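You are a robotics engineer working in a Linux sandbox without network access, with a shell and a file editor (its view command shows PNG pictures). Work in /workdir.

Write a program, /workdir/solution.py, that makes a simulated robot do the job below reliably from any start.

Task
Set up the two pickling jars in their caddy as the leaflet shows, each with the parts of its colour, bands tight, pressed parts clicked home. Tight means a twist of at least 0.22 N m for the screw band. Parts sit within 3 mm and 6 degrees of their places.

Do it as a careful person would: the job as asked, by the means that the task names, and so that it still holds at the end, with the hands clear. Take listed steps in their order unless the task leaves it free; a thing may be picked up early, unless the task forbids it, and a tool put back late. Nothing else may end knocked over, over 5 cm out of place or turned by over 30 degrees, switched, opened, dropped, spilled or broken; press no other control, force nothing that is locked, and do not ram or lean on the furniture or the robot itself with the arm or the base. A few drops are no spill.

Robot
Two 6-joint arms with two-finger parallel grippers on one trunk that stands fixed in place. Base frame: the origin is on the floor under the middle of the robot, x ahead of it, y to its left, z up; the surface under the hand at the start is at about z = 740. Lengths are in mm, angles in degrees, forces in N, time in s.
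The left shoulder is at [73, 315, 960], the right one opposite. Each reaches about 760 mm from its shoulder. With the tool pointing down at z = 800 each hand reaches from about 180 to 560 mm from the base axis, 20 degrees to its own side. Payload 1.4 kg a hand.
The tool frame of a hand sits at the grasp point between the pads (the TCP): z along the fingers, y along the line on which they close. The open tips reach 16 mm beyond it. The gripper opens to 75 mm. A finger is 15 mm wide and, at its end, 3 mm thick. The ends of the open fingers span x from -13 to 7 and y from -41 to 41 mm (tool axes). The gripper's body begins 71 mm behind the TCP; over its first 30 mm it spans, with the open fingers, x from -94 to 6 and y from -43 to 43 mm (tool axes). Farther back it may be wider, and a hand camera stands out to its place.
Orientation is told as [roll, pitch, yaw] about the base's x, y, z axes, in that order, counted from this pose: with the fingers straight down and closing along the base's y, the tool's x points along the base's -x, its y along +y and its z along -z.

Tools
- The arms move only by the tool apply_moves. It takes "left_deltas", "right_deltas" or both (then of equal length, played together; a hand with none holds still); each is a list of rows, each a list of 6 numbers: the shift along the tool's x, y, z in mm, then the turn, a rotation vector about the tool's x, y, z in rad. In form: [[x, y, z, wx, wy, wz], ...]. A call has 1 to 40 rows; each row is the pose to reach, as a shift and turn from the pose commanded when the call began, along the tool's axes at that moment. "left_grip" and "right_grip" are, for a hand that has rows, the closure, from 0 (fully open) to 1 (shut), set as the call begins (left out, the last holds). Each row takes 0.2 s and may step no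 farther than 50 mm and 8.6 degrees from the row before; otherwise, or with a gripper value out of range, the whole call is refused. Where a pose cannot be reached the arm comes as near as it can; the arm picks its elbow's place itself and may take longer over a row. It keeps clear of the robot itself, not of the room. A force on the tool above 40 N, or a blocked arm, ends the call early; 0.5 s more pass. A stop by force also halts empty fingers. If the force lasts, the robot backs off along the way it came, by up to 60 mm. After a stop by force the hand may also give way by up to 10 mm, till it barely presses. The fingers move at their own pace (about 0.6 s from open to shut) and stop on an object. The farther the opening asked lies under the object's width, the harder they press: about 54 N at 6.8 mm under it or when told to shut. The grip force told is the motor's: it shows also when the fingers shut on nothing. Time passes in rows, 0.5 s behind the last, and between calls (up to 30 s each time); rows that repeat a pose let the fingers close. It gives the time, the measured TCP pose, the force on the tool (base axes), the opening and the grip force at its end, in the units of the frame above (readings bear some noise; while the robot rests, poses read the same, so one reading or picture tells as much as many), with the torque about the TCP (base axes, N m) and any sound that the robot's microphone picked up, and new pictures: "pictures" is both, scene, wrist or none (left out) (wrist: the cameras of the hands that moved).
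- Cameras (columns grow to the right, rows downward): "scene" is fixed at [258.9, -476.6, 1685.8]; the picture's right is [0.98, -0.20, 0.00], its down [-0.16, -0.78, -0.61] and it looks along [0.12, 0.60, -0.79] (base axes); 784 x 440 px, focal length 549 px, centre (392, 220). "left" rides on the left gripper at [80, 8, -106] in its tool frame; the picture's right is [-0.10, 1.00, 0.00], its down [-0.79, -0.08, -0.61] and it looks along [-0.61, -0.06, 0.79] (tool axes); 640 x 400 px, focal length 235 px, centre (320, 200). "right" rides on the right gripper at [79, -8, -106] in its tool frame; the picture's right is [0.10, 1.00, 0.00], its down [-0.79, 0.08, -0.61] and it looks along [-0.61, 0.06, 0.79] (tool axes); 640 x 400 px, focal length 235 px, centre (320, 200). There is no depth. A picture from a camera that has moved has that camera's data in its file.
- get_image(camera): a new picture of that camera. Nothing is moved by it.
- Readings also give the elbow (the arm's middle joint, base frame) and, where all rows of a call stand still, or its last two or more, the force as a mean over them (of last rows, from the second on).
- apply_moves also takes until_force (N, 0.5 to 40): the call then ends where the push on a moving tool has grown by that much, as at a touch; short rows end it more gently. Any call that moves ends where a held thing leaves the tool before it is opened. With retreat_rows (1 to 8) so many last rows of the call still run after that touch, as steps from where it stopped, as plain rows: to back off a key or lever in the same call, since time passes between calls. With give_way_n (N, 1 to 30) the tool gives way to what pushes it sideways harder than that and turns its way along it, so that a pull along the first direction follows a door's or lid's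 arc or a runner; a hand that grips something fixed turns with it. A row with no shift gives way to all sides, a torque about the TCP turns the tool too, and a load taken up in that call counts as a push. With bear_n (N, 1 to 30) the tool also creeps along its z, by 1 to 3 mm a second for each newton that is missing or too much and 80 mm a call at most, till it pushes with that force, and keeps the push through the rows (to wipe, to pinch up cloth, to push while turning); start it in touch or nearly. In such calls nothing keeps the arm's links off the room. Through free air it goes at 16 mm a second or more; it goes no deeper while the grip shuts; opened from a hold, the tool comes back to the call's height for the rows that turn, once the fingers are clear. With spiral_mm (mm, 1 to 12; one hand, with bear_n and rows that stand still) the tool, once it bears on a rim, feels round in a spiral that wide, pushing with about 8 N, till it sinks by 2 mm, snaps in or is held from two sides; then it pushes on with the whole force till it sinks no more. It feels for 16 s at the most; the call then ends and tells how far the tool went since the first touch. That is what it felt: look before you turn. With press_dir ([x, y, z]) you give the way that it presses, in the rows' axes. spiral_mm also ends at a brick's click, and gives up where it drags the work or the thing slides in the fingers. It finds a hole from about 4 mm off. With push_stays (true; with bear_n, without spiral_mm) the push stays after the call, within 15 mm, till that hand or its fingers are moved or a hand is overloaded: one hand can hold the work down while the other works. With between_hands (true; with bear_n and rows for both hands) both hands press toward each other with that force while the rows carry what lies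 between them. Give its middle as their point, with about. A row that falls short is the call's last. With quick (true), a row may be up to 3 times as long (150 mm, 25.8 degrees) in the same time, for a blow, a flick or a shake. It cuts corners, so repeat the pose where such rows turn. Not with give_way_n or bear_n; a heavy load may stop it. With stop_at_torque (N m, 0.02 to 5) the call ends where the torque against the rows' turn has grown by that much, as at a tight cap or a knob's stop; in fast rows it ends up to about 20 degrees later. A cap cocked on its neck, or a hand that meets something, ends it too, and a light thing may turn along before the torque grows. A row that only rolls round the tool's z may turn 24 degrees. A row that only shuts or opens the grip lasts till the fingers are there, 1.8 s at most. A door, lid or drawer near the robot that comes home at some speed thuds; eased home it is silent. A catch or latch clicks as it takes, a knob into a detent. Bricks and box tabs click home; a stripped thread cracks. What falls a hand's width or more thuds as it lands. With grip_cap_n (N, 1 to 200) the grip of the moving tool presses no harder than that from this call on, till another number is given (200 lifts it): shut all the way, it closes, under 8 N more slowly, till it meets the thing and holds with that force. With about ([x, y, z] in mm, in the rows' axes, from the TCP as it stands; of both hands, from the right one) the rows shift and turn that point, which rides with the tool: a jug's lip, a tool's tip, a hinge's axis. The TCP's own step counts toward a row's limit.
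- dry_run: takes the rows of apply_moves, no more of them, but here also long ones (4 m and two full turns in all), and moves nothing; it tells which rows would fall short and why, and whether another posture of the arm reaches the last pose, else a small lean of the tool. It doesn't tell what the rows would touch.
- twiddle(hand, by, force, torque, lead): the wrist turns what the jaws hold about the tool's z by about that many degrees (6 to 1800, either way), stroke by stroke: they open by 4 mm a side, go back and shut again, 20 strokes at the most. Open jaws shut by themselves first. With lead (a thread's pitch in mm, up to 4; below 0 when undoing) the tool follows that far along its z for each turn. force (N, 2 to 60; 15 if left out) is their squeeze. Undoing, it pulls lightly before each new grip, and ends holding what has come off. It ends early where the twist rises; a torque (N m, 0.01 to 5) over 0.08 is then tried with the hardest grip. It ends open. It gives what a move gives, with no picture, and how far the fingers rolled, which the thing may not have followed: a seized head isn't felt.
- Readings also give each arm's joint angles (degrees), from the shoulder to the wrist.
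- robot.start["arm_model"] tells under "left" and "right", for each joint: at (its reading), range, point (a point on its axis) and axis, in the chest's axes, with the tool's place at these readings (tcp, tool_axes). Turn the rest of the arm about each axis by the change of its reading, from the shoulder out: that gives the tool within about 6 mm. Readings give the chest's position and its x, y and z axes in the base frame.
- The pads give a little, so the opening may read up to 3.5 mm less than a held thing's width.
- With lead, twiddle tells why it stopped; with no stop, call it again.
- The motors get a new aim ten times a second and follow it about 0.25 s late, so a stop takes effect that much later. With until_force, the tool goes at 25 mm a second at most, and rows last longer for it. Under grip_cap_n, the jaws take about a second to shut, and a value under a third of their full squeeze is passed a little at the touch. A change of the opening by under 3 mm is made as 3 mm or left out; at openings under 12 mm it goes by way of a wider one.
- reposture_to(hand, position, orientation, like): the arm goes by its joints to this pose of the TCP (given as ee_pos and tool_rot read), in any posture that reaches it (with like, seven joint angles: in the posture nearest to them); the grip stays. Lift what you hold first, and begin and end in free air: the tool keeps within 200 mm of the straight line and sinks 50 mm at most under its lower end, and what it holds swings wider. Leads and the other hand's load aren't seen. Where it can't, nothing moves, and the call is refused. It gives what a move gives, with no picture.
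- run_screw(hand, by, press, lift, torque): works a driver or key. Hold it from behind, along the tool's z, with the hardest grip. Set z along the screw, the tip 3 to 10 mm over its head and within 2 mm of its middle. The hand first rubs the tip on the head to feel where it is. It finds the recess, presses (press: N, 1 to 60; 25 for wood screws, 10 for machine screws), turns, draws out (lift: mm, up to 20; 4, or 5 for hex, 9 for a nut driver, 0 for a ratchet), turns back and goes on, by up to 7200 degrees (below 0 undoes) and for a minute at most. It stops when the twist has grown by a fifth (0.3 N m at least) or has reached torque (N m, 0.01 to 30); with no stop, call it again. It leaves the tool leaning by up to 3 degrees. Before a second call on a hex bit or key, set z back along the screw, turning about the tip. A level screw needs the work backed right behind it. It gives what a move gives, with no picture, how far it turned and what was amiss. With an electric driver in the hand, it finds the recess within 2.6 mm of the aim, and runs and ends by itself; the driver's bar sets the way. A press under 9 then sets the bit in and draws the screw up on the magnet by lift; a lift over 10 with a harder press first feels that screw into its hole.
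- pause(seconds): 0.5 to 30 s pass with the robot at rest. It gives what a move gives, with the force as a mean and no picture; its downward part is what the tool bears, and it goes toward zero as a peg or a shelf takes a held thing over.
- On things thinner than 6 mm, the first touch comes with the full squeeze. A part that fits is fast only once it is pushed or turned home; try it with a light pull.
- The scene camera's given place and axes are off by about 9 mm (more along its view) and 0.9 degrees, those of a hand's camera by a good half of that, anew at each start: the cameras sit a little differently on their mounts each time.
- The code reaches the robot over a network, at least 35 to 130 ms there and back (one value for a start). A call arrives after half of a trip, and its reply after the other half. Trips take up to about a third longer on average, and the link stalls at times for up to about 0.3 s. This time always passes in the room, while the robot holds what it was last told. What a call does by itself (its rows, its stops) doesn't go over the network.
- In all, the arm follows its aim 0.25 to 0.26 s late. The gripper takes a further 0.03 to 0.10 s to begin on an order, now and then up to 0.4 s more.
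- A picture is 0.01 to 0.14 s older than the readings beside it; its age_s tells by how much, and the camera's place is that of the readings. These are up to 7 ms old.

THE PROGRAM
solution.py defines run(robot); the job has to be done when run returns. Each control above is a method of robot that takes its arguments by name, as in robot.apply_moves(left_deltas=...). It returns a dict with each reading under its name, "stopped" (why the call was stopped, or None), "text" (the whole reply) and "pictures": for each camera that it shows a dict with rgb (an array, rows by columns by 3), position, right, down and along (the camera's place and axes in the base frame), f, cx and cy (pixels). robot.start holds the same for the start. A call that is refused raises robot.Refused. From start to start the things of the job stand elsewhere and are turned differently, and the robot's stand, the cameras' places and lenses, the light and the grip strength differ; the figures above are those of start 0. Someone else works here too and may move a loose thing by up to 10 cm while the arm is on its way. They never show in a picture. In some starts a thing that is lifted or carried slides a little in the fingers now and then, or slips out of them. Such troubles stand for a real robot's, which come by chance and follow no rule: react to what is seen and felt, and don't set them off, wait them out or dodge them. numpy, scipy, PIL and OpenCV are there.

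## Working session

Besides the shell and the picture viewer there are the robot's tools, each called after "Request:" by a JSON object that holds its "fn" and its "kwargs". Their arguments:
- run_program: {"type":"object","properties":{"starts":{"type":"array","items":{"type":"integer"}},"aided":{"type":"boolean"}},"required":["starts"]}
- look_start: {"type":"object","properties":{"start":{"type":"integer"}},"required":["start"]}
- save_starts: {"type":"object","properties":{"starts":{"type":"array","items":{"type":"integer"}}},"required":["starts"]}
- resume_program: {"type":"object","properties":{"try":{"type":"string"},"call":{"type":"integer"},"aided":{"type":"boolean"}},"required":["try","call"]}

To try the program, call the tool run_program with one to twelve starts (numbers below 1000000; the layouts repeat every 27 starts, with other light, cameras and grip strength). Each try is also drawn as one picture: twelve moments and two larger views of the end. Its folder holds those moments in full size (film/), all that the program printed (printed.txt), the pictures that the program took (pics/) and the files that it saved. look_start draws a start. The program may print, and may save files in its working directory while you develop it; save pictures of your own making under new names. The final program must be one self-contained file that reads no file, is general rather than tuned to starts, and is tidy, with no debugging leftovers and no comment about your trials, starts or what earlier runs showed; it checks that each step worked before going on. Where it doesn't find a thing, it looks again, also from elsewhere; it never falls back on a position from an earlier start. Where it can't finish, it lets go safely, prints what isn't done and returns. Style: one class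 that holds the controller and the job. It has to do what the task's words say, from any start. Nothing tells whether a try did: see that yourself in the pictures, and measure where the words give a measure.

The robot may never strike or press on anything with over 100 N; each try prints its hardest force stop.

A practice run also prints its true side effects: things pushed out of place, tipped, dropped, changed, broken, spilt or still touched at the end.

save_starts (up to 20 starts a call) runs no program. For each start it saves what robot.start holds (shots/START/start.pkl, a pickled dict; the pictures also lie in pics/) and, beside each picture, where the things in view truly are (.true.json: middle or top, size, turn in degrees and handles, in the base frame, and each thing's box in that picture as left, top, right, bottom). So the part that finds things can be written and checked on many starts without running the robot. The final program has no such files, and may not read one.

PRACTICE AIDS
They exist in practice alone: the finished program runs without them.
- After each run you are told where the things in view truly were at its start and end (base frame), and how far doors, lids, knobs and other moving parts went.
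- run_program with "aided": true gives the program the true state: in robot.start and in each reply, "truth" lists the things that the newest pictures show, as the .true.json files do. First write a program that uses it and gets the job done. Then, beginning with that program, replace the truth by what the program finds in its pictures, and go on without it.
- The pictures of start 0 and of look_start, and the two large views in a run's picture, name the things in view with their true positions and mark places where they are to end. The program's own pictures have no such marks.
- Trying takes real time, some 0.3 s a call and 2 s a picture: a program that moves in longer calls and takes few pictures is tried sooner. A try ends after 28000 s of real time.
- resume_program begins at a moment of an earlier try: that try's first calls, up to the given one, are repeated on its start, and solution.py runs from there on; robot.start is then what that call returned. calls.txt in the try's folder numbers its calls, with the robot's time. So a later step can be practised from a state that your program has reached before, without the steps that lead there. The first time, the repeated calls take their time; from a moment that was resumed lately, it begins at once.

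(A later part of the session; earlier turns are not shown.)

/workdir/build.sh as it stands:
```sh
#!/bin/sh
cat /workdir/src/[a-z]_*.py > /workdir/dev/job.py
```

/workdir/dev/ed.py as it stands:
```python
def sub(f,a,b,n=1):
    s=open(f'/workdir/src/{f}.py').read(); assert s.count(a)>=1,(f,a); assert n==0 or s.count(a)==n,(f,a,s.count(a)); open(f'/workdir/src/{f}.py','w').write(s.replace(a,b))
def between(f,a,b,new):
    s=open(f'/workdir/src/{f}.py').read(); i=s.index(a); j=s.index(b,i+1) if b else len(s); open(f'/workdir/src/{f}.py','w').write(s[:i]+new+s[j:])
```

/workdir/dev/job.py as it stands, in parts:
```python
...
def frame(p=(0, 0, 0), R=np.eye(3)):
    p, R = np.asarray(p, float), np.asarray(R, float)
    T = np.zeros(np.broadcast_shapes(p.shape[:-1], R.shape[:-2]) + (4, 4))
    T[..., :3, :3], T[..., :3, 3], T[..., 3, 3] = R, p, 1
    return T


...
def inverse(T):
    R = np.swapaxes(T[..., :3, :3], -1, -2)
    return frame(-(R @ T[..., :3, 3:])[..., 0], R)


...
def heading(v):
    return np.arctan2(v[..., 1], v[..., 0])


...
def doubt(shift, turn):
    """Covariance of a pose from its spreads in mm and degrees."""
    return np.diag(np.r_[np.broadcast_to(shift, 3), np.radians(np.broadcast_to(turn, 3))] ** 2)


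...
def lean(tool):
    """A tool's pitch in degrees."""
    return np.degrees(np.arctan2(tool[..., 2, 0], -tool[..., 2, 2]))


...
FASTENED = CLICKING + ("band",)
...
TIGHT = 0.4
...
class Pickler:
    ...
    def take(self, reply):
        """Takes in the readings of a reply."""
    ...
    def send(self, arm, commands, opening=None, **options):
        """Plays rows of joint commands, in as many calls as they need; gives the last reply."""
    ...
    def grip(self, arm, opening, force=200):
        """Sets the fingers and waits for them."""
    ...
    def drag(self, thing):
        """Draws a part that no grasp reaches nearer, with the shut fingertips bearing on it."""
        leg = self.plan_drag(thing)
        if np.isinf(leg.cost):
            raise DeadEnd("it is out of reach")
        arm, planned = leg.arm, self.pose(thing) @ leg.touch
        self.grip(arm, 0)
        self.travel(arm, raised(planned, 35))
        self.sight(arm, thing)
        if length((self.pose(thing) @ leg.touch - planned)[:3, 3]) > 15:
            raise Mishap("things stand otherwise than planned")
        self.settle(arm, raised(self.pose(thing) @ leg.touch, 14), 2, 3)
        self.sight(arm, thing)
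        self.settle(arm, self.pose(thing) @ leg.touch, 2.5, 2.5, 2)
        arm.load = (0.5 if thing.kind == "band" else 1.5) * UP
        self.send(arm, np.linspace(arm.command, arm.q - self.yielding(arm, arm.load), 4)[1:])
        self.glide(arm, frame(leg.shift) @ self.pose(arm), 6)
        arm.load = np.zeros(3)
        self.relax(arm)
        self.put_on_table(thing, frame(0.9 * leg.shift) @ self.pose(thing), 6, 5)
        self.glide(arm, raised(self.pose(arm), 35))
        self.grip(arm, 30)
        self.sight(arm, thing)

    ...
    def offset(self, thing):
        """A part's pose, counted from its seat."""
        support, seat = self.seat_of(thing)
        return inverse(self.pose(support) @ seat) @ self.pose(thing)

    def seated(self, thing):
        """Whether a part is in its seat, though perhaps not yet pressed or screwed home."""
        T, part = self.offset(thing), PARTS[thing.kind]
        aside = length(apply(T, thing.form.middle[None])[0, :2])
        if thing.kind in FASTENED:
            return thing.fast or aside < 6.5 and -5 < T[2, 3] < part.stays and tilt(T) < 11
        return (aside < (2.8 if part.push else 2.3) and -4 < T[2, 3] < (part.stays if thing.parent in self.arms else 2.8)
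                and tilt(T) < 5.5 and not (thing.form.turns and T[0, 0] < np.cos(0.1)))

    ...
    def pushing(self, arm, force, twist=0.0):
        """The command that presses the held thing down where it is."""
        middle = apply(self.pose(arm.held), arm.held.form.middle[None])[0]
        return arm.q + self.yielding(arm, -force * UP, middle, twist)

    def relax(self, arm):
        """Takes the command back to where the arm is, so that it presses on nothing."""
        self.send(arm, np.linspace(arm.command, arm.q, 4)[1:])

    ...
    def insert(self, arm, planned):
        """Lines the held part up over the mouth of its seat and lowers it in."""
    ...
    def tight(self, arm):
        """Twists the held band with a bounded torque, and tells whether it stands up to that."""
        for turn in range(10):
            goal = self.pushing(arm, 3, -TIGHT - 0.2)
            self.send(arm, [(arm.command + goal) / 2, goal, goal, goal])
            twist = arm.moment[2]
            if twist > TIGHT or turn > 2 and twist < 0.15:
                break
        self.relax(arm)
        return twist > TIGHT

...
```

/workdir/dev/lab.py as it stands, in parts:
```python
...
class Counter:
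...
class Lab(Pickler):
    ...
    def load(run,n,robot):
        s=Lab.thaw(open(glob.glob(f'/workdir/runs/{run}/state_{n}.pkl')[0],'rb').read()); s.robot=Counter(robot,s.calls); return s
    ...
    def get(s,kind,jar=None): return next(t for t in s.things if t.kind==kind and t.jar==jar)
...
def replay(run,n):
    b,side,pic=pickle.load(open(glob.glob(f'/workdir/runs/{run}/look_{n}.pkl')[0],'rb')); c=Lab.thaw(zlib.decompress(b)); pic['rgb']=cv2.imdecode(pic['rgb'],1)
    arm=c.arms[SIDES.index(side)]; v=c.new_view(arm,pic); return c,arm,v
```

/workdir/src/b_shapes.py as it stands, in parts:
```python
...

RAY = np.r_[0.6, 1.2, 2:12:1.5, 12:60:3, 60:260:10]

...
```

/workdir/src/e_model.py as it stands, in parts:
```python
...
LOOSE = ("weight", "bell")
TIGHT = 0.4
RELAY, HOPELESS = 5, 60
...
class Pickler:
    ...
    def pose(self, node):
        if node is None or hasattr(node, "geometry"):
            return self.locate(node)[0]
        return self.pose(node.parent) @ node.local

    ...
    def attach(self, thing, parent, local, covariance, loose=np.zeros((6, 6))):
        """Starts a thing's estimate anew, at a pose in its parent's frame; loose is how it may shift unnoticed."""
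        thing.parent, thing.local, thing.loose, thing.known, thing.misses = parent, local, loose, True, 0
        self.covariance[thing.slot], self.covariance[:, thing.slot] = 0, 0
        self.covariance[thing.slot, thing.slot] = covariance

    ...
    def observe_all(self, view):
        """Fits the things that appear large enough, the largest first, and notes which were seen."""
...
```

```bash
cd /workdir/runs && awk '/== p.bell/{f=1} f' 036_start66/log.txt | grep -v "glide" | sed -n 1,75p | cut -c1-190
```

```text
== p.bell at call 844 t 1385.1 real 30651
 plan p.bell right cost 0.5 [530. -14. 781.] yaw 60 lean -20 -> seat [429. -57. 928.] yaw 43 lean -20 (0.1s)
   look 847: p.jar!(73,0.03,0.36) p.lid!(29,0.12,0.07) p.bell(73,1.00,0.66)
  settle [847-847] 3 10  F [ 0.2 -0.6  0.4] Mz 0.0 w 37.6
   look 849: p.jar!(96,0.02,0.27) p.bell(52,0.99,0.78)
  settle [849-855] 1.0 0.9 6  F [0.7 0.2 0.2] Mz 0.02 w 37.6
  close_on [849-857]  F [-0.   0.1  0.1] Mz -0.02 w 20.7
   look 859: p.jar!(91,0.01,0.37) p.lid!(16,1.00,0.05) p.bell(92,0.57,0.44)
 plan p.bell right cost 0.2 held -> seat [427. -59. 923.] yaw 43 lean -20 (0.0s)
   look 861: p.lid!(22,1.00,0.14) p.airlock(168,0.72,0.57) p.bell(95,0.93,0.52) off [-0.6 -1.4 48.5] tilt 0.1
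  settle [861-863] 2 4 off [-0.4 -1.5 41.6] tilt 0.2 F [-1.5 -1.5 -1. ] Mz 0.03 w 20.7
  settle [863-867] 0.7 1.5 off [-0.4 -1.2 35.5] tilt 0.2 F [-0.2 -0.4  0.9] Mz 0.0 w 20.7
   look 868: p.lid!(26,1.00,0.23) p.airlock(157,0.65,0.54) p.bell(95,0.92,0.53) off [-0.8 -1.1 35.4] tilt 0.3
  settle [868-872] 0.7 1.5 off [-0.2 -1.  36.9] tilt 0.3 F [-1.1 -1.  -0.5] Mz 0.02 w 20.7
   look 873: p.lid!(26,1.00,0.13) p.airlock(166,0.67,0.56) p.bell(95,0.92,0.53) off [ 0.  -0.6 36.8] tilt 0.3
  settle [875-879] 0.7 1.5 off [-0.7 -1.  16.4] tilt 0.2 F [-1.1 -0.9  0.7] Mz 0.0 w 20.7
   look 880: p.lid!(29,1.00,0.14) p.band(163,0.92,0.78) p.airlock(141,0.53,0.47) p.bell(93,0.90,0.53) off [-0.9 -0.9 16.5] tilt 0.2
  settle [880-884] 0.7 1.5 off [-0.6 -0.6 16.9] tilt 0.3 F [0.  0.8 1.6] Mz 0.02 w 20.7
   look 885: p.lid!(29,1.00,0.13) p.band(163,0.92,0.79) p.airlock(139,0.53,0.44) p.bell(93,0.89,0.55) off [-0.8 -0.9 16.6] tilt 0.4
  settle [885-889] 0.7 1.5 off [-0.4 -1.1 16.5] tilt 0.4 F [0.4 0.  1.9] Mz -0.03 w 20.7
   look 890: p.lid!(29,1.00,0.17) p.band(163,0.92,0.78) p.airlock(139,0.52,0.48) p.bell(93,0.90,0.56) off [-0.8 -1.  16.5] tilt 0.5
  settle [890-894] 0.7 1.5 off [-0.7 -1.  15.9] tilt 0.2 F [-1.2 -0.7 -0.6] Mz -0.02 w 20.7
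   look 895: p.lid!(29,1.00,0.17) p.band(167,0.93,0.73) p.airlock(142,0.56,0.46) p.bell(93,0.90,0.54) off [-0.7 -0.5 16.2] tilt 0.1
  insert [859-895] off [-0.7 -0.5 16.2] tilt 0.1 F [-1.2 -0.7 -0.6] Mz -0.02 w 20.7
   look 899: p.lid!(28,1.00,0.14) p.airlock(138,0.50,0.46) p.bell(77,0.99,0.77)
  leave [895-899]  F [-1.4 -1.  -0.3] Mz 0.02 w 31.7
== p.bell at call 899 t 1439.7 real 30710
 plan p.bell right cost 0.3 [427. -58. 929.] yaw 43 lean -20 -> seat [429. -57. 928.] yaw 42 lean -20 (0.1s)
   look 902: p.lid!(26,1.00,0.14) p.airlock(128,0.49,0.55) p.bell(72,1.00,0.78)
  settle [902-902] 3 10  F [-0.8 -1.4 -0.3] Mz -0.03 w 31.7
   look 904: p.lid!(29,1.00,0.17) p.band(166,0.93,0.73) p.airlock(145,0.51,0.40) p.bell(84,1.00,0.67)
  settle [904-910] 1.0 0.9 6  F [-1.3 -2.   7.2] Mz 0.03 w 31.7
MISHAP [913] p.bell: the fingers missed it ['pick', 'g', 'close_on']
   [914] stopped in row 3 (right hand): the held thing left the tool; the commanded pose is now the measured one
  recover [914-919]  F [ 0.2 -0.7 -1. ] Mz -0.03 w 10.1
== p.bell at call 919 t 1461.3 real 30742
  inspect [430. -56. 903.]
   look 921: p.lid!(16,1.00,0.08) o.lid!(20,1.00,0.21)
 plan p.bell left cost 0.8 [426. -52. 929.] yaw -47 lean -25 -> seat [429. -51. 928.] yaw -48 lean -25 (0.1s)
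   look 925: p.airlock(117,0.46,0.81) p.bell(69,0.96,0.81)
  settle [925-926] 3 10  F [1.1 0.2 0.5] Mz -0.01 w 31.9
   look 928: p.lid(30,1.00,0.62) p.band(162,0.93,0.85) p.airlock(140,0.52,0.68) p.bell(87,0.89,0.77)
  settle [928-934] 1.0 0.9 6  F [-0.4  0.7 -1.2] Mz -0.02 w 31.9
MISHAP [936] p.bell: the fingers missed it ['pick', 'g', 'close_on']
  recover [936-940]  F [-1.6  0.6 -1.6] Mz -0.03 w 41.2
== p.bell at call 940 t 1495.4 real 30777
  inspect [430. -55. 902.]
   look 943: p.lid!(15,1.00,0.16) o.lid!(19,1.00,0.26)
 plan p.bell right cost 1.3 [426. -55. 928.] yaw -2 lean -20 -> seat [428. -54. 928.] yaw -2 lean -20 (0.1s)
   look 946: p.lid!(27,1.00,0.16) o.lid!(26,1.00,0.26) p.airlock(124,0.63,0.41) p.bell(70,1.00,0.79)
  settle [946-946] 3 10  F [1.4 0.9 1.2] Mz -0.01 w 31.9
   look 948: p.lid!(30,1.00,0.24) p.band(165,0.94,0.57) p.airlock!(145,0.56,0.33) p.bell(83,1.00,0.64)
  settle [948-951] 1.0 0.9 6  F [-1.3  0.3  0.4] Mz 0.0 w 32.1
MISHAP [953] p.bell: the fingers missed it ['pick', 'g', 'close_on']
  recover [953-957]  F [-0.4 -0.1 -0.5] Mz 0.02 w 41.4
== p.bell at call 957 t 1525.9 real 30806
  inspect [430. -56. 902.]
   look 959: p.lid!(16,1.00,0.18)
 plan p.bell right cost 1.9 [428. -61. 928.] yaw 73 lean -20 -> seat [430. -59. 928.] yaw 73 lean -20 (0.1s)
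   look 962: p.lid!(26,1.00,0.33) p.airlock(124,0.45,0.54) p.bell(72,1.00,0.78)
  settle [962-962] 3 10  F [-0.2  0.4  0.6] Mz 0.01 w 32.5
   look 964: p.lid!(29,1.00,0.28) p.band(168,0.95,0.85) p.airlock(141,0.45,0.46) p.bell(85,1.00,0.54)
  settle [964-970] 1.0 0.9 6  F [ 0.3 -1.6  6.3] Mz -0.01 w 30.8
MISHAP [972] p.bell: the fingers missed it ['pick', 'g', 'close_on']
  recover [972-976]  F [-1.6 -0.7 -1. ] Mz -0.02 w 40.9
== p.bell at call 976 t 1550.2 real 30838
  inspect [430. -57. 903.]
   look 978: p.lid!(15,1.00,0.24)
 plan p.bell left cost 2.2 [424. -54. 928.] yaw -13 lean -30 -> seat [426. -52. 928.] yaw -14 lean -30 (0.1s)
   look 982: p.airlock(132,0.64,0.72) p.bell(72,1.00,0.72)
  settle [982-983] 3 10  F [ 2.2 -2.9  0.4] Mz 0.07 w 32.1
   look 985: p.lid(31,1.00,0.45) p.band(162,0.87,0.83) p.grommet(14,1.00,0.48) p.airlock(127,0.63,0.75) p.bell(84,1.00,0.67)
  settle [985-991] 1.0 0.9 6  F [-2.3  2.9  5.1] Mz -0.02 w 32.3
MISHAP [993] p.bell: the fingers missed it ['pick', 'g', 'close_on']
  recover [993-997]  F [-1.3  1.9 -0.3] Mz 0.01 w 10.1
```

```bash
cd /workdir/runs && awk '/\[362\]/{f=1} f' 036_start76/log.txt | grep -v "glide" | sed -n 1,60p | cut -c1-170
```

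```text
   [362] stopped in row 27 (right hand): the torque grew by the amount asked; the commanded pose is now the measured one
  tight [362-374] off [ 0.5  0.6 -0.2] tilt 0.8 F [0.2 0.9 0.5] Mz -0.01 w 56.8 False
   [376] stopped in row 2 (right hand): the torque grew by the amount asked; the commanded pose is now the measured one
  tight [376-388] off [2.5 2.5 0.5] tilt 2.6 F [0.6 0.5 0.1] Mz 0.04 w 56.4 False
   [390] stopped in row 2 (right hand): the torque grew by the amount asked; the commanded pose is now the measured one
  tight [390-402] off [4.8 2.9 0.7] tilt 3.5 F [-0.4 -0.2 -0.1] Mz -0.06 w 55.7 False
   [404] stopped in row 2 (right hand): the torque grew by the amount asked; the commanded pose is now the measured one
  tight [404-416] off [3.8 1.7 1.1] tilt 3.5 F [-0.3 -0.2 -0.6] Mz 0.05 w 55.2 False
   [418] stopped in row 2 (right hand): the torque grew by the amount asked; the commanded pose is now the measured one
  tight [418-430] off [4.  1.9 1. ] tilt 3.4 F [ 0.3 -0.3  0. ] Mz 0.02 w 55.2 False
   [432] stopped in row 2 (right hand): the torque grew by the amount asked; the commanded pose is now the measured one
  tight [432-444] off [3.6 2.1 0.5] tilt 3.2 F [0.8 1.3 0.4] Mz 0.0 w 55.2 False
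   [446] stopped in row 2 (right hand): the torque grew by the amount asked; the commanded pose is now the measured one
  tight [446-458] off [3.  2.1 0.3] tilt 3.1 F [ 1.6  1.  -0.3] Mz 0.0 w 55.2 False
   [460] stopped in row 2 (right hand): the torque grew by the amount asked; the commanded pose is now the measured one
  tight [460-472] off [2.6 2.3 0.4] tilt 3.0 F [1.5 0.5 0.6] Mz -0.01 w 55.2 False
   [474] stopped in row 2 (right hand): the torque grew by the amount asked; the commanded pose is now the measured one
  tight [474-486] off [2.9 2.3 0. ] tilt 2.8 F [-1.2 -1.1  0.3] Mz 0.02 w 55.2 True
  tighten [307-486] off [2.9 2.3 0. ] tilt 2.8 F [-1.2 -1.1  0.3] Mz 0.02 w 55.2
   look 490: o.jar(157,0.54,0.67) o.lid!(93,0.28,0.39) o.band(203,0.83,0.86)
  leave [486-490]  F [ 0.3  0.5 -0.7] Mz -0.03 w 68.3
== o.band at call 490 t 840.3 real 30226
 DONE o.band [-0.8  0.6  0.2] tilt 0.6 
== p.band at call 490 t 840.3 real 30226
 plan p.band right cost 5.5 [385. 146. 760.] yaw 60 lean -20 -> seat [518. -36. 862.] yaw 30 lean -20 (0.1s)
   look 493: p.band(261,0.98,0.63)
  settle [493-494] 3 10  F [0.3 0.4 0.2] Mz 0.0 w 74.3
   look 496: p.band(272,0.97,0.68)
  settle [496-498] 1.0 0.9 6  F [-0.7 -0.7  0.3] Mz 0.02 w 74.3
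  close_on [496-500]  F [0.3 0.8 1.4] Mz -0.02 w 55.2
   look 502: p.band(261,0.97,0.74)
 plan p.band right cost 5.2 held -> seat [522. -34. 864.] yaw 30 lean -21 (0.0s)
   look 504: p.jar(180,0.75,0.73) p.lid(101,0.76,0.68) p.band(262,0.97,0.74) off [ 1.8 -2.  25.4] tilt 0.7
  settle [504-505] 2 4 off [ 0.9 -0.3 19.2] tilt 0.2 F [3.1 1.  0. ] Mz 0.01 w 55.2
  settle [505-506] 0.7 1.5 off [ 0.4  0.1 16.6] tilt 0.1 F [1.1 0.5 0.7] Mz 0.0 w 55.2
   look 507: p.jar(178,0.67,0.70) p.lid(118,0.72,0.71) o.lid!(24,1.00,0.31) p.band(262,0.93,0.72) off [ 0.2  0.6 16.8] tilt 0.1
  bear [508-510] 4 off [-0.  -0.7  5.9] tilt 0.3 F [-0.2  0.1  1. ] Mz 0.0 w 55.2
  insert [502-510] off [-0.  -0.7  5.9] tilt 0.3 F [-0.2  0.1  1. ] Mz 0.0 w 55.2
   look 517: p.jar(182,0.67,0.65) p.lid(112,1.00,0.63) p.band(245,0.98,0.73)
  settle [517-523] 1.0 0.9 6  F [2.6 0.9 0.4] Mz 0.01 w 75.0
  close_on [517-525] off [0.2 0.6 5. ] tilt 0.1 F [ 0.3  0.3 -0.1] Mz -0.03 w 56.8
   look 532: p.jar(178,0.71,0.68) p.lid(107,1.00,0.62) p.band(226,0.98,0.74)
  settle [532-536] 1.0 0.9 6  F [-1.1 -0.9 -0.7] Mz -0.04 w 74.8
  close_on [532-538] off [-0.2  0.4  4.1] tilt 0.3 F [-0.2 -0.4  0. ] Mz 0.04 w 57.0
   look 545: p.jar(175,0.71,0.68) p.lid(105,1.00,0.61) p.band(224,0.96,0.76)
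  settle [545-545] 1.0 0.9 6  F [2.1 1.  0.8] Mz -0.03 w 75.0
  close_on [545-547] off [-0.2  0.5  2.7] tilt 0.3 F [1.  0.8 2.2] Mz -0.03 w 55.7
   look 554: p.jar(179,0.67,0.71) p.lid(100,1.00,0.61) p.band(224,0.91,0.78)
  settle [554-560] 1.0 0.9 6  F [2.8 1.4 0.2] Mz 0.0 w 74.5
  close_on [554-562] off [-0.1  0.3  1.3] tilt 0.3 F [-0.4  0.4 -0.1] Mz 0.01 w 56.8
   [564] stopped in row 39 (right hand): the torque grew by the amount asked; the commanded pose is now the measured one
  tight [564-569] off [-1.4 -2.7 -0.3] tilt 1.1 F [2.7 1.5 3.3] Mz -0.04 w 55.4 True
  tighten [510-569] off [-1.4 -2.7 -0.3] tilt 1.1 F [2.7 1.5 3.3] Mz -0.04 w 55.4
   look 573: p.lid(88,1.00,0.76) p.band(217,0.95,0.73)
  leave [569-573]  F [-0.2 -0.3 -0.3] Mz -0.03 w 67.4
== p.band at call 573 t 1000.2 real 30436
 DONE p.band [-0.8 -0.5  0.7] tilt 0.9 
== o.grommet at call 573 t 1000.2 real 30436
 plan o.grommet right cost 2.0 [ 542. -471.  767.] yaw -0 lean -15 -> seat [ 518. -171.  885.] yaw 13 lean -15 (0.1s)
   look 578: o.grommet(79,1.00,0.85)
```

```bash
cd /workdir/dev && awk '/\[993-997\]/{f=1} f' ../runs/036_start66/log.txt | grep -v "glide" | sed -n 1,14p | cut -c1-190; W=470 python3 zoom.py p.airlock 60 036_start66:861 895 899 928; ls ../runs/036_start66 | grep -v -E "look_|state_"
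```

```text
  recover [993-997]  F [-1.3  1.9 -0.3] Mz 0.01 w 10.1
== p.bell at call 997 t 1589.9 real 30879
  inspect [430. -55. 902.]
   look 1000: p.lid!(15,1.00,0.19)
 DONE p.bell [1.6 0.4 2. ] tilt 1.8 
== o.cap at call 1000 t 1604.8 real 30887
 plan o.cap right cost 1.7 [ 254. -484.  759.] yaw -90 lean -10 -> seat [ 429. -189.  929.] yaw 29 lean -10 (0.1s)
   look 1003: o.cap(105,0.67,0.75)
  settle [1003-1003] 3 10  F [ 0.7 -0.5  0. ] Mz 0.02 w 54.7
   look 1005: o.cap(122,0.62,0.69)
  settle [1005-1006] 1.0 0.9 6  F [0.  1.  1.1] Mz 0.01 w 54.7
  close_on [1005-1008]  F [-0.   0.8  1.1] Mz 0.03 w 38.2
   look 1010: o.cap(129,0.69,0.62)
 plan o.cap right cost 1.5 held -> seat [ 428. -189.  929.] yaw 29 lean -10 (0.0s)
calls.txt
film
film.png
log.txt
pics
printed.txt
solution.py
```

View /workdir/v/a.png

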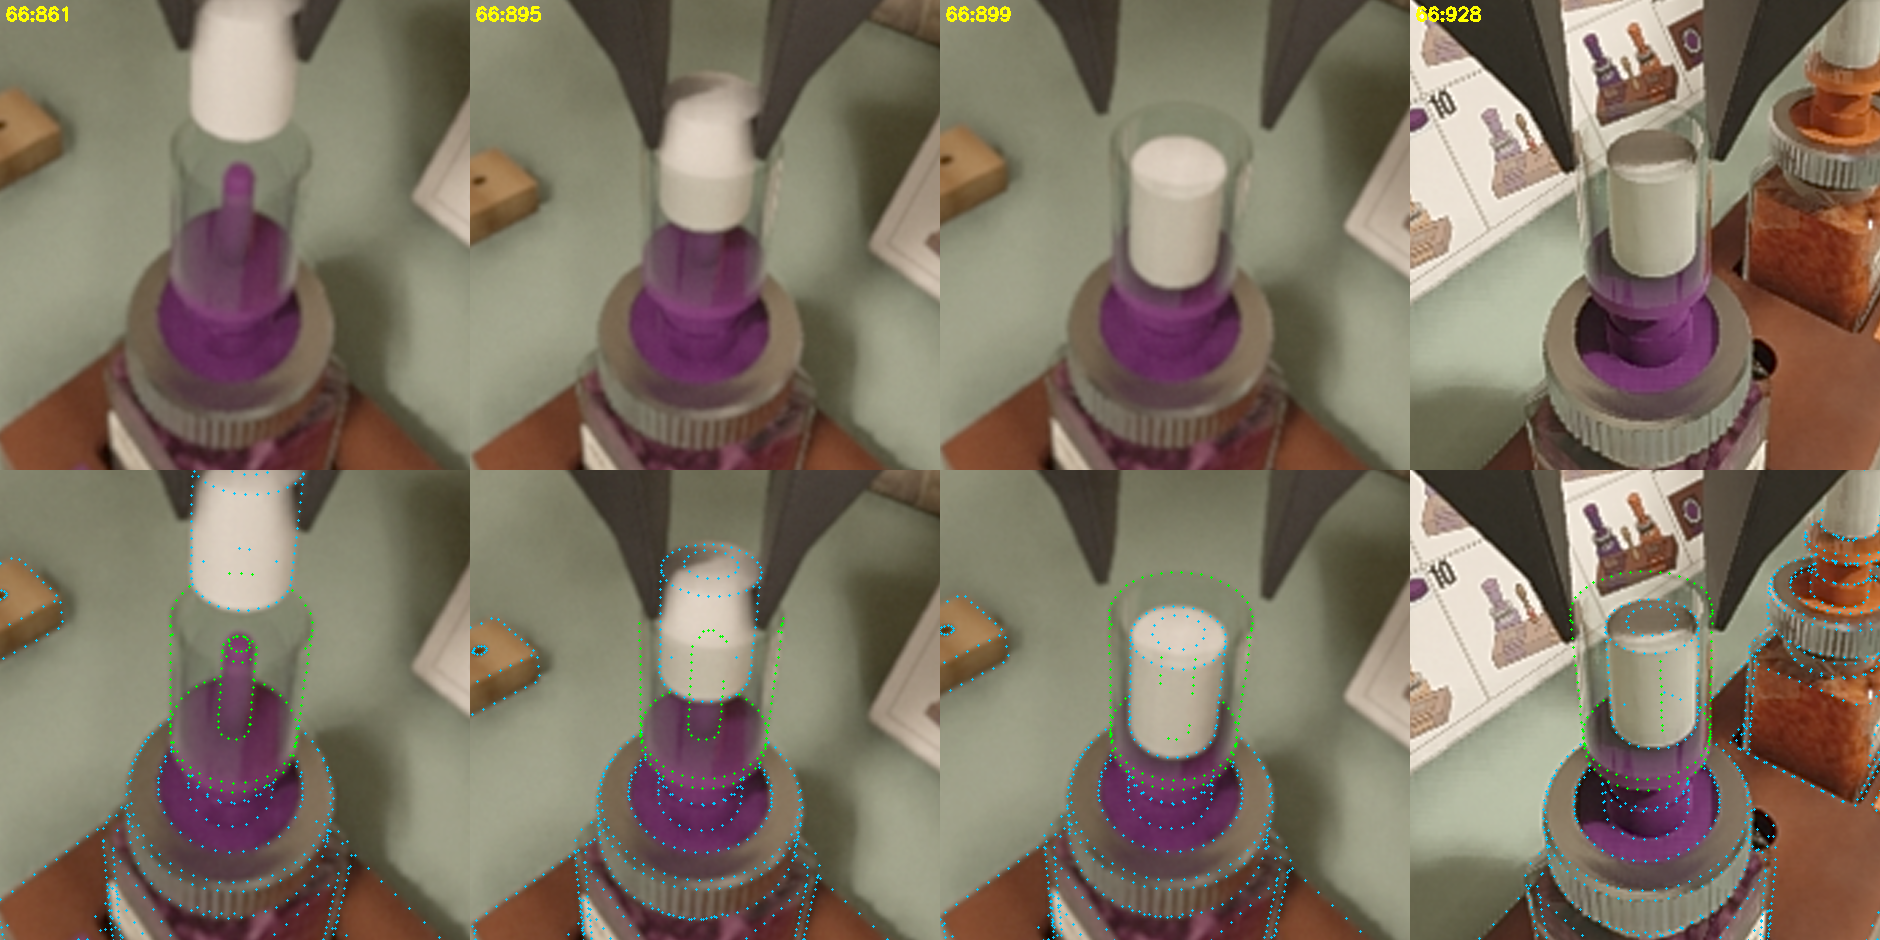

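```bash
cd /workdir/runs/036_start76 && sed -n 360,378p calls.txt | cut -c1-260; awk '/== o.band/{f=1} f' log.txt | grep -v "glide" | sed -n 1,30p | cut -c1-170;  cd .. ; grep -h "  tight " 035_*/log.txt 036_*/log.txt | grep -v "^$" | awk '{print $2,$NF,$(NF-1)}' | tr '\n' ';'
```

```text
360 666.0 s apply_moves
361 667.1 s apply_moves
362 673.0 s apply_moves
363 673.8 s reposture_to
364 675.2 s apply_moves
365 676.6 s apply_moves
366 678.1 s apply_moves
367 679.5 s apply_moves
368 680.9 s apply_moves
369 682.3 s apply_moves
370 683.8 s apply_moves
371 685.2 s apply_moves
372 686.6 s apply_moves
373 688.0 s apply_moves
374 689.2 s apply_moves
375 690.3 s apply_moves
376 691.3 s apply_moves
377 692.1 s reposture_to
378 693.5 s apply_moves
== o.band at call 284 t 502.8 real 29638
 plan o.band right cost 17.5 [ 632. -119.  759.] yaw -5 lean -30 -> seat [ 516. -171.  863.] yaw 13 lean -30 (2.4s)
   look 289: o.jar!(78,0.95,0.33) o.band(249,0.95,0.54)
  settle [289-289] 3 10  F [-2.4 -1.7  1. ] Mz -0.01 w 73.6
   look 291: o.band(179,0.94,0.66)
  settle [291-295] 1.0 0.9 6  F [ 1.8 -0.1  1.2] Mz 0.04 w 73.6
  close_on [291-297]  F [2.  0.9 1.2] Mz 0.01 w 56.4
   look 299: o.band(263,0.97,0.77)
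 plan o.band right cost 10.5 held -> seat [ 513. -171.  861.] yaw 14 lean -31 (1.4s)
   look 301: o.lid(100,0.85,0.58) o.band(262,0.91,0.79) off [ 0.  -7.4 30.6] tilt 1.1
  settle [301-302] 2 4 off [-0.3 -0.9 21.2] tilt 0.2 F [-1.1  0.1  0.2] Mz 0.03 w 55.9
  settle [302-303] 0.7 1.5 off [ 0.7 -0.1 16.9] tilt 0.2 F [0.3 0.5 0.4] Mz 0.0 w 55.9
   look 304: o.jar(231,0.37,0.64) o.lid!(108,0.21,0.33) o.band(251,0.84,0.81) off [ 0.2  0.1 17. ] tilt 0.4
  bear [305-307] 4 off [-0.6 -0.2  6.5] tilt 0.3 F [-1.6 -1.2  1.2] Mz 0.01 w 55.9
  insert [299-307] off [-0.6 -0.2  6.5] tilt 0.3 F [-1.6 -1.2  1.2] Mz 0.01 w 55.9
   look 315: o.jar(206,0.60,0.61) o.lid(88,0.39,0.74) o.band(222,0.77,0.79)
  settle [315-317] 1.0 0.9 6  F [ 1.1  0.6 -1.2] Mz -0.01 w 74.8
  close_on [315-319] off [0.3 0.4 5. ] tilt 0.5 F [ 0.7  0.5 -0.2] Mz 0.02 w 57.0
   look 327: o.jar(204,0.56,0.61) o.lid(93,0.25,0.67) o.band(206,0.79,0.84)
  settle [327-330] 1.0 0.9 6  F [ 0.4  0.9 -0.3] Mz 0.0 w 75.0
  close_on [327-332] off [0.3 0.5 3.7] tilt 0.5 F [0.8 0.2 0.1] Mz 0.01 w 56.6
   look 340: o.jar(197,0.61,0.64) o.lid(99,0.49,0.64) o.band(205,0.81,0.85)
  settle [340-343] 1.0 0.9 6  F [ 0.9 -0.6 -1.4] Mz -0.01 w 75.0
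  close_on [340-345] off [0.8 0.4 2.4] tilt 0.4 F [-0.3 -0.1 -0.2] Mz -0.03 w 55.7
   look 353: o.jar(187,0.63,0.68) o.lid(98,0.51,0.70) o.band(205,0.80,0.87)
  settle [353-358] 1.0 0.9 6  F [-0.3 -0.4  0. ] Mz 0.02 w 74.5
  close_on [353-360] off [0.1 0.2 1.1] tilt 0.4 F [ 1.   0.4 -0.2] Mz 0.02 w 56.8
   [362] stopped in row 27 (right hand): the torque grew by the amount asked; the commanded pose is now the measured one
  tight [362-374] off [ 0.5  0.6 -0.2] tilt 0.8 F [0.2 0.9 0.5] Mz -0.01 w 56.8 False
   [376] stopped in row 2 (right hand): the torque grew by the amount asked; the commanded pose is now the measured one
[317-329] False 55.6;[331-335] True 55.6;[414-419] True 56.8;[335-347] False 56.1;[349-355] True 55.9;[453-465] False 56.9;[467-479] False 57.0;[481-486] True 57.0;[367-375] True 56.6;[451-456] True 55.8;[287-295] True 56.9;[369-376] False 56.2;[378-383] True 55.7;[306-314] True 56.8;[405-414] True 56.8;[445-449] True 56.6;[539-543] True 55.9;[261-273] True 55.6;[344-352] False 55.9;[354-359] True 55.6;[325-333] False 55.9;[335-343] True 55.7;[441-447] True 56.6;[585-590] True 56.8;[674-680] True 56.8;[491-495] True 55.8;[612-616] True 56.0;[362-374] False 56.8;[376-388] False 56.4;[390-402] False 55.7;[404-416] False 55.2;[418-430] False 55.2;[432-444] False 55.2;[446-458] False 55.2;[460-472] False 55.2;[474-486] True 55.2;[564-569] True 55.4;[359-364] True 55.8;[462-466] True 56.1;[375-386] False 56.3;[388-395] True 55.4;[466-476] True 55.4;
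```

```bash
cd /workdir/dev && cat > /tmp/t.py <<'EOF'
import sys; sys.path.insert(0,'/workdir/dev')
from lab import *
for n in (304,353,490,504,573):
    c,arm,v=replay('036_start76',n); c.observe_all(v); T=c.pose(arm); print(n,c.pose(c.caddy)[:2,3].round(1),np.degrees(heading(c.pose(c.caddy)[:3,0])).round(1),'jar',np.degrees(heading(c.offset(c.things[1])[:3,0])).round(1),'tool yaw',(np.degrees(heading(T[:3,1]))-90).round(1),lean(T).round(1),np.degrees(arm.q).round())
EOF
python3 /tmp/t.py; grep -n "3[6-9][0-9]\b" ../runs/036_start76/log.txt | sed -n 1,5p | cut -c1-200
```

```text
304 [ 522.6 -101.7] -90.1 jar -1.9 tool yaw 14.2 -31.3 [ 17.  27.   8. -66.  -2.   1.]
353 [ 522.9 -102.3] -90.1 jar -1.1 tool yaw 20.4 -30.4 [ 16.  29.   8. -67.   1.   7.]
490 [ 522.7 -102.3] -90.2 jar -2.5 tool yaw -58.0 -33.5 [ 24.  42. -20. -27. -34. -77.]
504 [ 522.5 -102.2] -90.2 jar -2.2 tool yaw 29.5 -20.1 [ 31.  52. -40. -31.  -2.   1.]
573 [ 522.4 -102.3] -90.4 jar -2.3 tool yaw -35.3 -20.0 [ 33.  65. -65.  -7. -19. -64.]
1:survey missing [] table [-280.  780. 1000.  570.] p.jar[572.  93.] o.jar[ 381. -531.] p.weight[433. 308.] o.weight[328.  28.] p.lid[498. 213.] o.lid[384. -64.] p.band[ 639. -119.] o.band[388. 150.] 
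3:  inspect [ 381. -531.  789.]
5:  inspect [ 381. -531.  789.]
7: plan o.jar right cost 5.4 [ 380. -531.  847.] yaw 26 lean -0 -> seat [ 524. -169.  857.] yaw -90 lean 0 (0.1s)
72:== p.jar at call 95 t 231.9 real 29388
```

```bash
cd /workdir && cat > solution.py <<'EOF'
import sys; sys.path.insert(0,'/workdir/dev')
from lab import *
def run(robot):
    c,arm,v=replay('036_start76',353); c.robot=Counter(robot,362); band=c.get('band','orange')
    c.take(robot.start); arm.astray=True; arm.command=arm.q
    c.attach(band,arm,inverse(c.pose(arm))@c.pose(band)@frame((0,0,-1.2)),doubt(1,1)); arm.held=band; c.active=arm
    for lead in (.6,.6,.6,.6,.6,.6,.6,.8,.8,.8):
        goal=c.pushing(arm,3,-lead); q0=arm.q
        c.send(arm,[(arm.command+goal)/2,goal,goal,goal])
        print(lead,'lead',np.degrees(goal-q0).round(2),'moved',np.degrees(arm.q-q0).round(2),'M',arm.moment,'F',arm.force,arm.opening,c.robot.last['right_grasp_force'],c.offset(band)[:3,3].round(1))
EOF
```

```text
(no output)
```

Request:
{"fn": "resume_program", "kwargs": {"try": "036_start76", "call": 362}}

```text
start 76: the program ran to its end; ended at 688 s after 11 calls; force stops 0; side effects: kraut orange band is still touched; picture: runs/037_start76/film.png
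truly, at the start (base frame, mm): jar caddy middle [505.0, -100.0, 757.0], turned -90.0 degrees; cabbage jar middle [552.0, 93.0, 791.0], turned 65.0 degrees; pickle weight middle [415.0, 306.0, 754.0], turned 124.0 degrees; purple jar lid middle [479.0, 212.0, 749.0], turned -104.0 degrees; float bell middle [639.0, 157.0, 755.0], turned 144.0 degrees; carrot jar middle [363.0, -524.0, 791.0], turned 26.0 degrees; pickle weight middle [311.0, 28.0, 754.0], turned -167.0 degrees; orange jar lid middle [367.0, -63.0, 749.0], turned -110.0 degrees; float bell middle [472.0, -344.0, 755.0], turned 149.0 degrees; wooden tamper middle [373.0, -234.0, 803.0], turned -109.0 degrees; screw band middle [370.0, 150.0, 747.0], turned -13.0 degrees; purple grommet middle [288.0, -123.0, 748.0], turned 178.0 degrees; purple airlock middle [503.0, 384.0, 756.0], turned -162.0 degrees; purple dust cap middle [578.0, 280.0, 747.0], turned 134.0 degrees; screw band middle [619.0, -117.0, 747.0], turned 154.0 degrees; orange grommet middle [528.0, -467.0, 748.0], turned 160.0 degrees
truly, at the end (base frame, mm): jar caddy middle [505.0, -100.0, 757.0], turned -90.0 degrees; cabbage jar middle [505.0, -32.0, 801.0], turned -89.0 degrees; pickle weight middle [505.0, -33.0, 837.0], turned 95.0 degrees; purple jar lid middle [504.0, -32.0, 856.0], turned -133.0 degrees; carrot jar middle [505.0, -168.0, 801.0], turned -92.0 degrees; pickle weight middle [503.0, -168.0, 837.0], turned 160.0 degrees; orange jar lid middle [505.0, -169.0, 856.0], turned -136.0 degrees; float bell middle [472.0, -344.0, 755.0], turned 149.0 degrees; wooden tamper middle [373.0, -234.0, 803.0], turned -109.0 degrees; screw band middle [370.0, 150.0, 747.0], turned -13.0 degrees; purple grommet middle [288.0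, -123.0, 748.0], turned 178.0 degrees; purple airlock middle [503.0, 384.0, 756.0], turned -162.0 degrees; purple dust cap middle [578.0, 280.0, 747.0], turned 134.0 degrees; screw band middle [505.0, -169.0, 850.0], turned 80.0 degrees; orange grommet middle [528.0, -467.0, 748.0], turned 160.0 degrees; orange airlock middle [624.0, -478.0, 756.0], turned -99.0 degrees
0.6 lead [-0.42  0.96  0.61  0.74 -0.11 -2.96] moved [-0.07  0.06 -0.    0.22 -0.39 -1.1 ] M [-0.15  0.1   0.13] F [0.53 0.55 2.43] 56.8 36.7 [ 1.1  0.1 -1.1]
0.6 lead [-0.42  0.96  0.61  0.73 -0.08 -2.95] moved [-0.01 -0.06  0.11 -0.01 -0.1  -0.5 ] M [-0.17  0.15  0.23] F [-0.42  0.32  2.98] 56.8 36.3 [ 1.2  0.1 -1.2]
0.6 lead [-0.42  0.96  0.61  0.74 -0.07 -2.94] moved [-0.01  0.    0.    0.1  -0.   -0.6 ] M [-0.17  0.17  0.25] F [0.75 0.84 4.45] 56.8 36.8 [ 1.1  0.  -1.3]
0.6 lead [-0.42  0.96  0.61  0.74 -0.07 -2.94] moved [-0.01  0.01 -0.01  0.08 -0.   -0.4 ] M [-0.19  0.18  0.29] F [-0.2   0.6   3.26] 56.8 36.7 [ 1.  -0.  -1.3]
0.6 lead [-0.42  0.96  0.61  0.73 -0.07 -2.94] moved [ 0.02  0.    0.01  0.01 -0.09 -0.2 ] M [-0.18  0.13  0.29] F [0.03 0.84 3.67] 56.8 36.7 [ 1.1  0.1 -1.3]
0.6 lead [-0.42  0.96  0.61  0.73 -0.06 -2.94] moved [-0.01 -0.01  0.01  0.01 -0.   -0.2 ] M [-0.22  0.2   0.28] F [0.21 1.25 4.4 ] 56.8 37.0 [ 1.1  0.1 -1.4]
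0.6 lead [-0.42  0.96  0.61  0.74 -0.06 -2.94] moved [-0.01 -0.01 -0.02  0.09 -0.01 -0.2 ] M [-0.19  0.13  0.3 ] F [0.26 1.32 3.75] 56.8 36.7 [ 1.1 -0.1 -1.3]
0.8 lead [-0.57  0.96  0.61  0.74 -0.34 -3.92] moved [-0.04 -0.04  0.09  0.02 -0.18 -1.1 ] M [-0.24  0.17  0.31] F [0.83 1.8  5.12] 56.8 35.9 [ 1.3  0.3 -1.3]
0.8 lead [-0.57  0.96  0.61  0.75 -0.33 -3.91] moved [ 0.01 -0.06  0.09  0.07 -0.19 -1.01] M [-0.18  0.16  0.32] F [1.25 1.58 5.1 ] 56.8 35.9 [ 1.5  0.5 -1.2]
0.8 lead [-0.57  0.96  0.61  0.75 -0.32 -3.9 ] moved [ 0.02  0.01 -0.    0.19 -0.39 -1.5 ] M [-0.19  0.12  0.27] F [-0.62  0.21  3.73] 56.8 35.5 [ 2.   1.1 -1.1]
```

```bash
cd /workdir && python3 - <<'EOF'
s=open('solution.py').read()
s=s.replace("    for lead in (.6,.6,.6,.6,.6,.6,.6,.8,.8,.8):","    c.grip(arm,0,200)\n    for lead in (.6,.6,.6,.7,.7,.8,.8,.8,.9,.9,.9,.9):").replace("c.offset(band)[:3,3].round(1))","c.offset(band)[:3,3].round(1),(np.degrees(heading(c.pose(arm)[:3,1]))-90).round(1))")
s+="    c.relax(arm); print(arm.moment,(np.degrees(heading(c.pose(arm)[:3,1]))-90).round(1))\n"
open('solution.py','w').write(s)
EOF
```

```text
(no output)
```

Request:
{"fn": "resume_program", "kwargs": {"try": "036_start76", "call": 362}}

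```text
start 76: the program ran to its end; ended at 695 s after 16 calls; force stops 0; side effects: kraut orange band is still touched; picture: runs/038_start76/film.png
truly, at the start (base frame, mm): jar caddy middle [505.0, -100.0, 757.0], turned -90.0 degrees; cabbage jar middle [552.0, 93.0, 791.0], turned 65.0 degrees; pickle weight middle [415.0, 306.0, 754.0], turned 124.0 degrees; purple jar lid middle [479.0, 212.0, 749.0], turned -104.0 degrees; float bell middle [639.0, 157.0, 755.0], turned 144.0 degrees; carrot jar middle [363.0, -524.0, 791.0], turned 26.0 degrees; pickle weight middle [311.0, 28.0, 754.0], turned -167.0 degrees; orange jar lid middle [367.0, -63.0, 749.0], turned -110.0 degrees; float bell middle [472.0, -344.0, 755.0], turned 149.0 degrees; wooden tamper middle [373.0, -234.0, 803.0], turned -109.0 degrees; screw band middle [370.0, 150.0, 747.0], turned -13.0 degrees; purple grommet middle [288.0, -123.0, 748.0], turned 178.0 degrees; purple airlock middle [503.0, 384.0, 756.0], turned -162.0 degrees; purple dust cap middle [578.0, 280.0, 747.0], turned 134.0 degrees; screw band middle [619.0, -117.0, 747.0], turned 154.0 degrees; orange grommet middle [528.0, -467.0, 748.0], turned 160.0 degrees
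truly, at the end (base frame, mm): jar caddy middle [505.0, -100.0, 757.0], turned -90.0 degrees; cabbage jar middle [505.0, -32.0, 801.0], turned -90.0 degrees; pickle weight middle [505.0, -33.0, 837.0], turned 95.0 degrees; purple jar lid middle [504.0, -32.0, 856.0], turned -133.0 degrees; float bell middle [639.0, 157.0, 755.0], turned 144.0 degrees; carrot jar middle [504.0, -169.0, 802.0], turned -92.0 degrees; pickle weight middle [503.0, -169.0, 837.0], turned 160.0 degrees; orange jar lid middle [504.0, -169.0, 857.0], turned -136.0 degrees; float bell middle [472.0, -344.0, 755.0], turned 149.0 degrees; wooden tamper middle [373.0, -234.0, 803.0], turned -109.0 degrees; screw band middle [370.0, 150.0, 747.0], turned -13.0 degrees; purple grommet middle [288.0, -123.0, 748.0], turned 178.0 degrees; purple airlock middle [503.0, 384.0, 756.0], turned -162.0 degrees; purple dust cap middle [578.0, 280.0, 747.0], turned 134.0 degrees; screw band middle [504.0, -170.0, 850.0], turned 80.0 degrees; orange grommet middle [528.0, -467.0, 748.0], turned 160.0 degrees
0.6 lead [-0.42  0.96  0.61  0.74 -0.11 -2.96] moved [-0.12 -0.04  0.11  0.13 -0.31 -0.99] M [-0.17  0.21  0.17] F [0.59 1.1  4.79] 56.8 52.4 [ 1.  0. -1.] -42.1
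0.6 lead [-0.42  0.96  0.61  0.74 -0.09 -2.95] moved [-0.03  0.02 -0.02  0.07 -0.01 -0.3 ] M [-0.13  0.23  0.29] F [0.79 0.7  4.21] 56.8 51.8 [ 1.  0. -1.] -42.4
0.6 lead [-0.42  0.96  0.61  0.74 -0.09 -2.95] moved [ 0.02 -0.01  0.02  0.02 -0.09 -0.1 ] M [-0.22  0.24  0.25] F [0.78 1.23 4.28] 56.8 52.2 [ 1.3 -0.  -1. ] -42.5
0.7 lead [-0.5   0.96  0.61  0.74 -0.22 -3.44] moved [-0.03  0.03 -0.08  0.2  -0.01 -0.6 ] M [-0.26  0.23  0.35] F [-0.16  0.61  3.84] 56.8 52.2 [ 1.2 -0.1 -0.9] -43.0
0.7 lead [-0.5   0.96  0.61  0.74 -0.22 -3.44] moved [ 0.01 -0.01 -0.01  0.2  -0.1  -0.6 ] M [-0.25  0.24  0.31] F [-0.12  0.    3.65] 56.8 52.4 [ 1.4 -0.3 -0.8] -43.6
0.8 lead [-0.57  0.96  0.61  0.73 -0.34 -3.92] moved [ 0.01 -0.01  0.01  0.12 -0.1  -0.7 ] M [-0.23  0.21  0.46] F [0.93 1.41 4.58] 56.8 51.9 [ 1.4 -0.3 -0.8] -44.2
0.8 lead [-0.57  0.96  0.61  0.73 -0.33 -3.92] moved [ 0.02  0.   -0.    0.09 -0.09 -0.4 ] M [-0.26  0.19  0.47] F [0.77 1.34 3.65] 56.8 52.3 [ 1.5 -0.4 -0.8] -44.5
0.8 lead [-0.57  0.96  0.61  0.73 -0.32 -3.92] moved [-0.    0.03 -0.    0.08  0.   -0.4 ] M [-0.27  0.22  0.45] F [-0.13  0.46  3.38] 56.8 52.3 [ 1.4 -0.5 -1.1] -44.9
0.9 lead [-0.64  0.96  0.61  0.73 -0.46 -4.41] moved [ 0.02 -0.01  0.01  0.11 -0.19 -0.8 ] M [-0.24  0.13  0.47] F [-0.52  0.49  3.76] 56.8 51.5 [ 1.7 -0.3 -1. ] -45.6
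0.9 lead [-0.64  0.96  0.61  0.73 -0.44 -4.4 ] moved [-0.02 -0.01  0.01  0.11 -0.11 -0.8 ] M [-0.25  0.18  0.49] F [0.1  0.94 4.09] 56.6 51.3 [ 1.8 -0.2 -0.9] -46.3
0.9 lead [-0.64  0.96  0.61  0.73 -0.43 -4.39] moved [-0.   0.  -0.   0.2 -0.3 -1. ] M [-0.23  0.17  0.43] F [0.32 0.94 4.3 ] 56.6 51.1 [ 2.4  0.  -0.8] -47.2
0.9 lead [-0.64  0.96  0.61  0.73 -0.4  -4.38] moved [-0.03  0.   -0.01  0.19 -0.21 -1.2 ] M [-0.22  0.17  0.38] F [0.1  1.19 3.85] 56.6 50.6 [ 2.7  0.3 -0.6] -48.3
[-0.15  0.12  0.07] -48.1
```

```bash
cd /workdir/dev && python3 - <<'EOF'
from ed import *
sub('e_model','TIGHT = 0.4','TIGHT = 0.37')
between('h_work','        for turn in range(10):','            twist = arm.moment[2]','''        self.grip(arm, 0)
        for turn in range(10):
            goal = self.pushing(arm, 3, -(TIGHT + 0.23) / max(self.pose(arm)[2, 2] ** 2, 0.7))
            self.send(arm, [(arm.command + goal) / 2, goal, goal, goal])
''')
sub('b_shapes','RAY = np.r_[0.6, 1.2, 2:12:1.5, 12:60:3, 60:260:10]','RAY = np.r_[0.6:30:1.1, 30:60:3, 60:260:10]')
sub('h_work','''        if thing.kind in FASTENED:
            return thing.fast or''','''        if thing.kind in FASTENED or thing.kind == "bell" and thing.parent not in self.arms:
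            return thing.fast or''')
EOF
../build.sh; grep -E "survey|inspect|o.band|look 5[23]" ../runs/036_start75/log.txt | head -40 | cut -c1-200; python3 - <<'EOF'
import json,glob,numpy as np
P=set()
for f in glob.glob('/workdir/shots/*/pics/*.true.json'):
    d=json.load(open(f))
    for t in (d if isinstance(d,list) else d.get('things',d)): P.add((t['centre'][0],t['centre'][1],t['name']))
P=sorted(P); print(P[:25]); 
EOF
```

```text
  inspect [300. 420. 740.]
  inspect [600. 420. 740.]
  inspect [300. 200. 740.]
  inspect [600. 200. 740.]
  inspect [300. -20. 740.]
  inspect [600. -20. 740.]
  inspect [ 300. -240.  740.]
  inspect [ 600. -240.  740.]
  inspect [ 300. -460.  740.]
  inspect [ 600. -460.  740.]
  inspect [ 300. -680.  740.]
  inspect [ 600. -680.  740.]
survey missing ['o.band'] table [-200.  780.  940.  580.] p.jar[464. 130.] o.jar[ 475. -304.] p.weight[300.  11.] o.weight[ 301. -234.] p.lid[318. 164.] o.lid[ 381. -296.] p.band[ 522. -516.] o.band[0
== o.band at call 499 t 808.8 real 29977
  inspect [ 300. -680.  740.]
  inspect [ 600. -680.  740.]
  inspect [ 300. -460.  740.]
  inspect [ 600. -460.  740.]
  inspect [ 300. -240.  740.]
  inspect [ 600. -240.  740.]
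  inspect [300. -20. 740.]
  inspect [600. -20. 740.]
  inspect [300. 200. 740.]
  inspect [600. 200. 740.]
   look 520:
  inspect [300. 420. 740.]
   look 522:
  inspect [600. 420. 740.]
   look 524:
MISHAP [524] o.band: it can't be found ['seek']
== o.band at call 524 t 906.0 real 30033
  inspect [300. 420. 740.]
   look 526:
  inspect [600. 420. 740.]
   look 528:
  inspect [300. 200. 740.]
   look 531: o.lid!(21,0.19,0.43)
  inspect [600. 200. 740.]
   look 533:
  inspect [300. -20. 740.]
[(191.0, 309.0, 'pickle weight'), (207.0, -368.0, 'pickle weight'), (214.0, -240.0, 'pickle weight'), (229.0, -125.0, 'orange grommet'), (229.0, 442.0, 'cabbage jar'), (233.0, 113.0, 'float bell'), (238.0, -154.0, 'wooden tamper'), (248.0, -22.0, 'screw band'), (250.0, 204.0, 'wooden tamper'), (251.0, -102.0, 'orange grommet'), (251.0, 101.0, 'float bell'), (252.0, -27.0, 'pickle weight'), (254.0, -225.0, 'orange jar lid'), (254.0, 260.0, 'purple grommet'), (256.0, 266.0, 'purple grommet'), (257.0, 94.0, 'float bell'), (258.0, 339.0, 'float bell'), (259.0, 262.0, 'purple dust cap'), (260.0, -346.0, 'orange grommet'), (260.0, -72.0, 'purple dust cap'), (266.0, -205.0, 'pickle weight'), (271.0, -400.0, 'screw band'), (271.0, -208.0, 'screw band'), (274.0, 202.0, 'wooden tamper'), (275.0, 95.0, 'purple jar lid')]
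```

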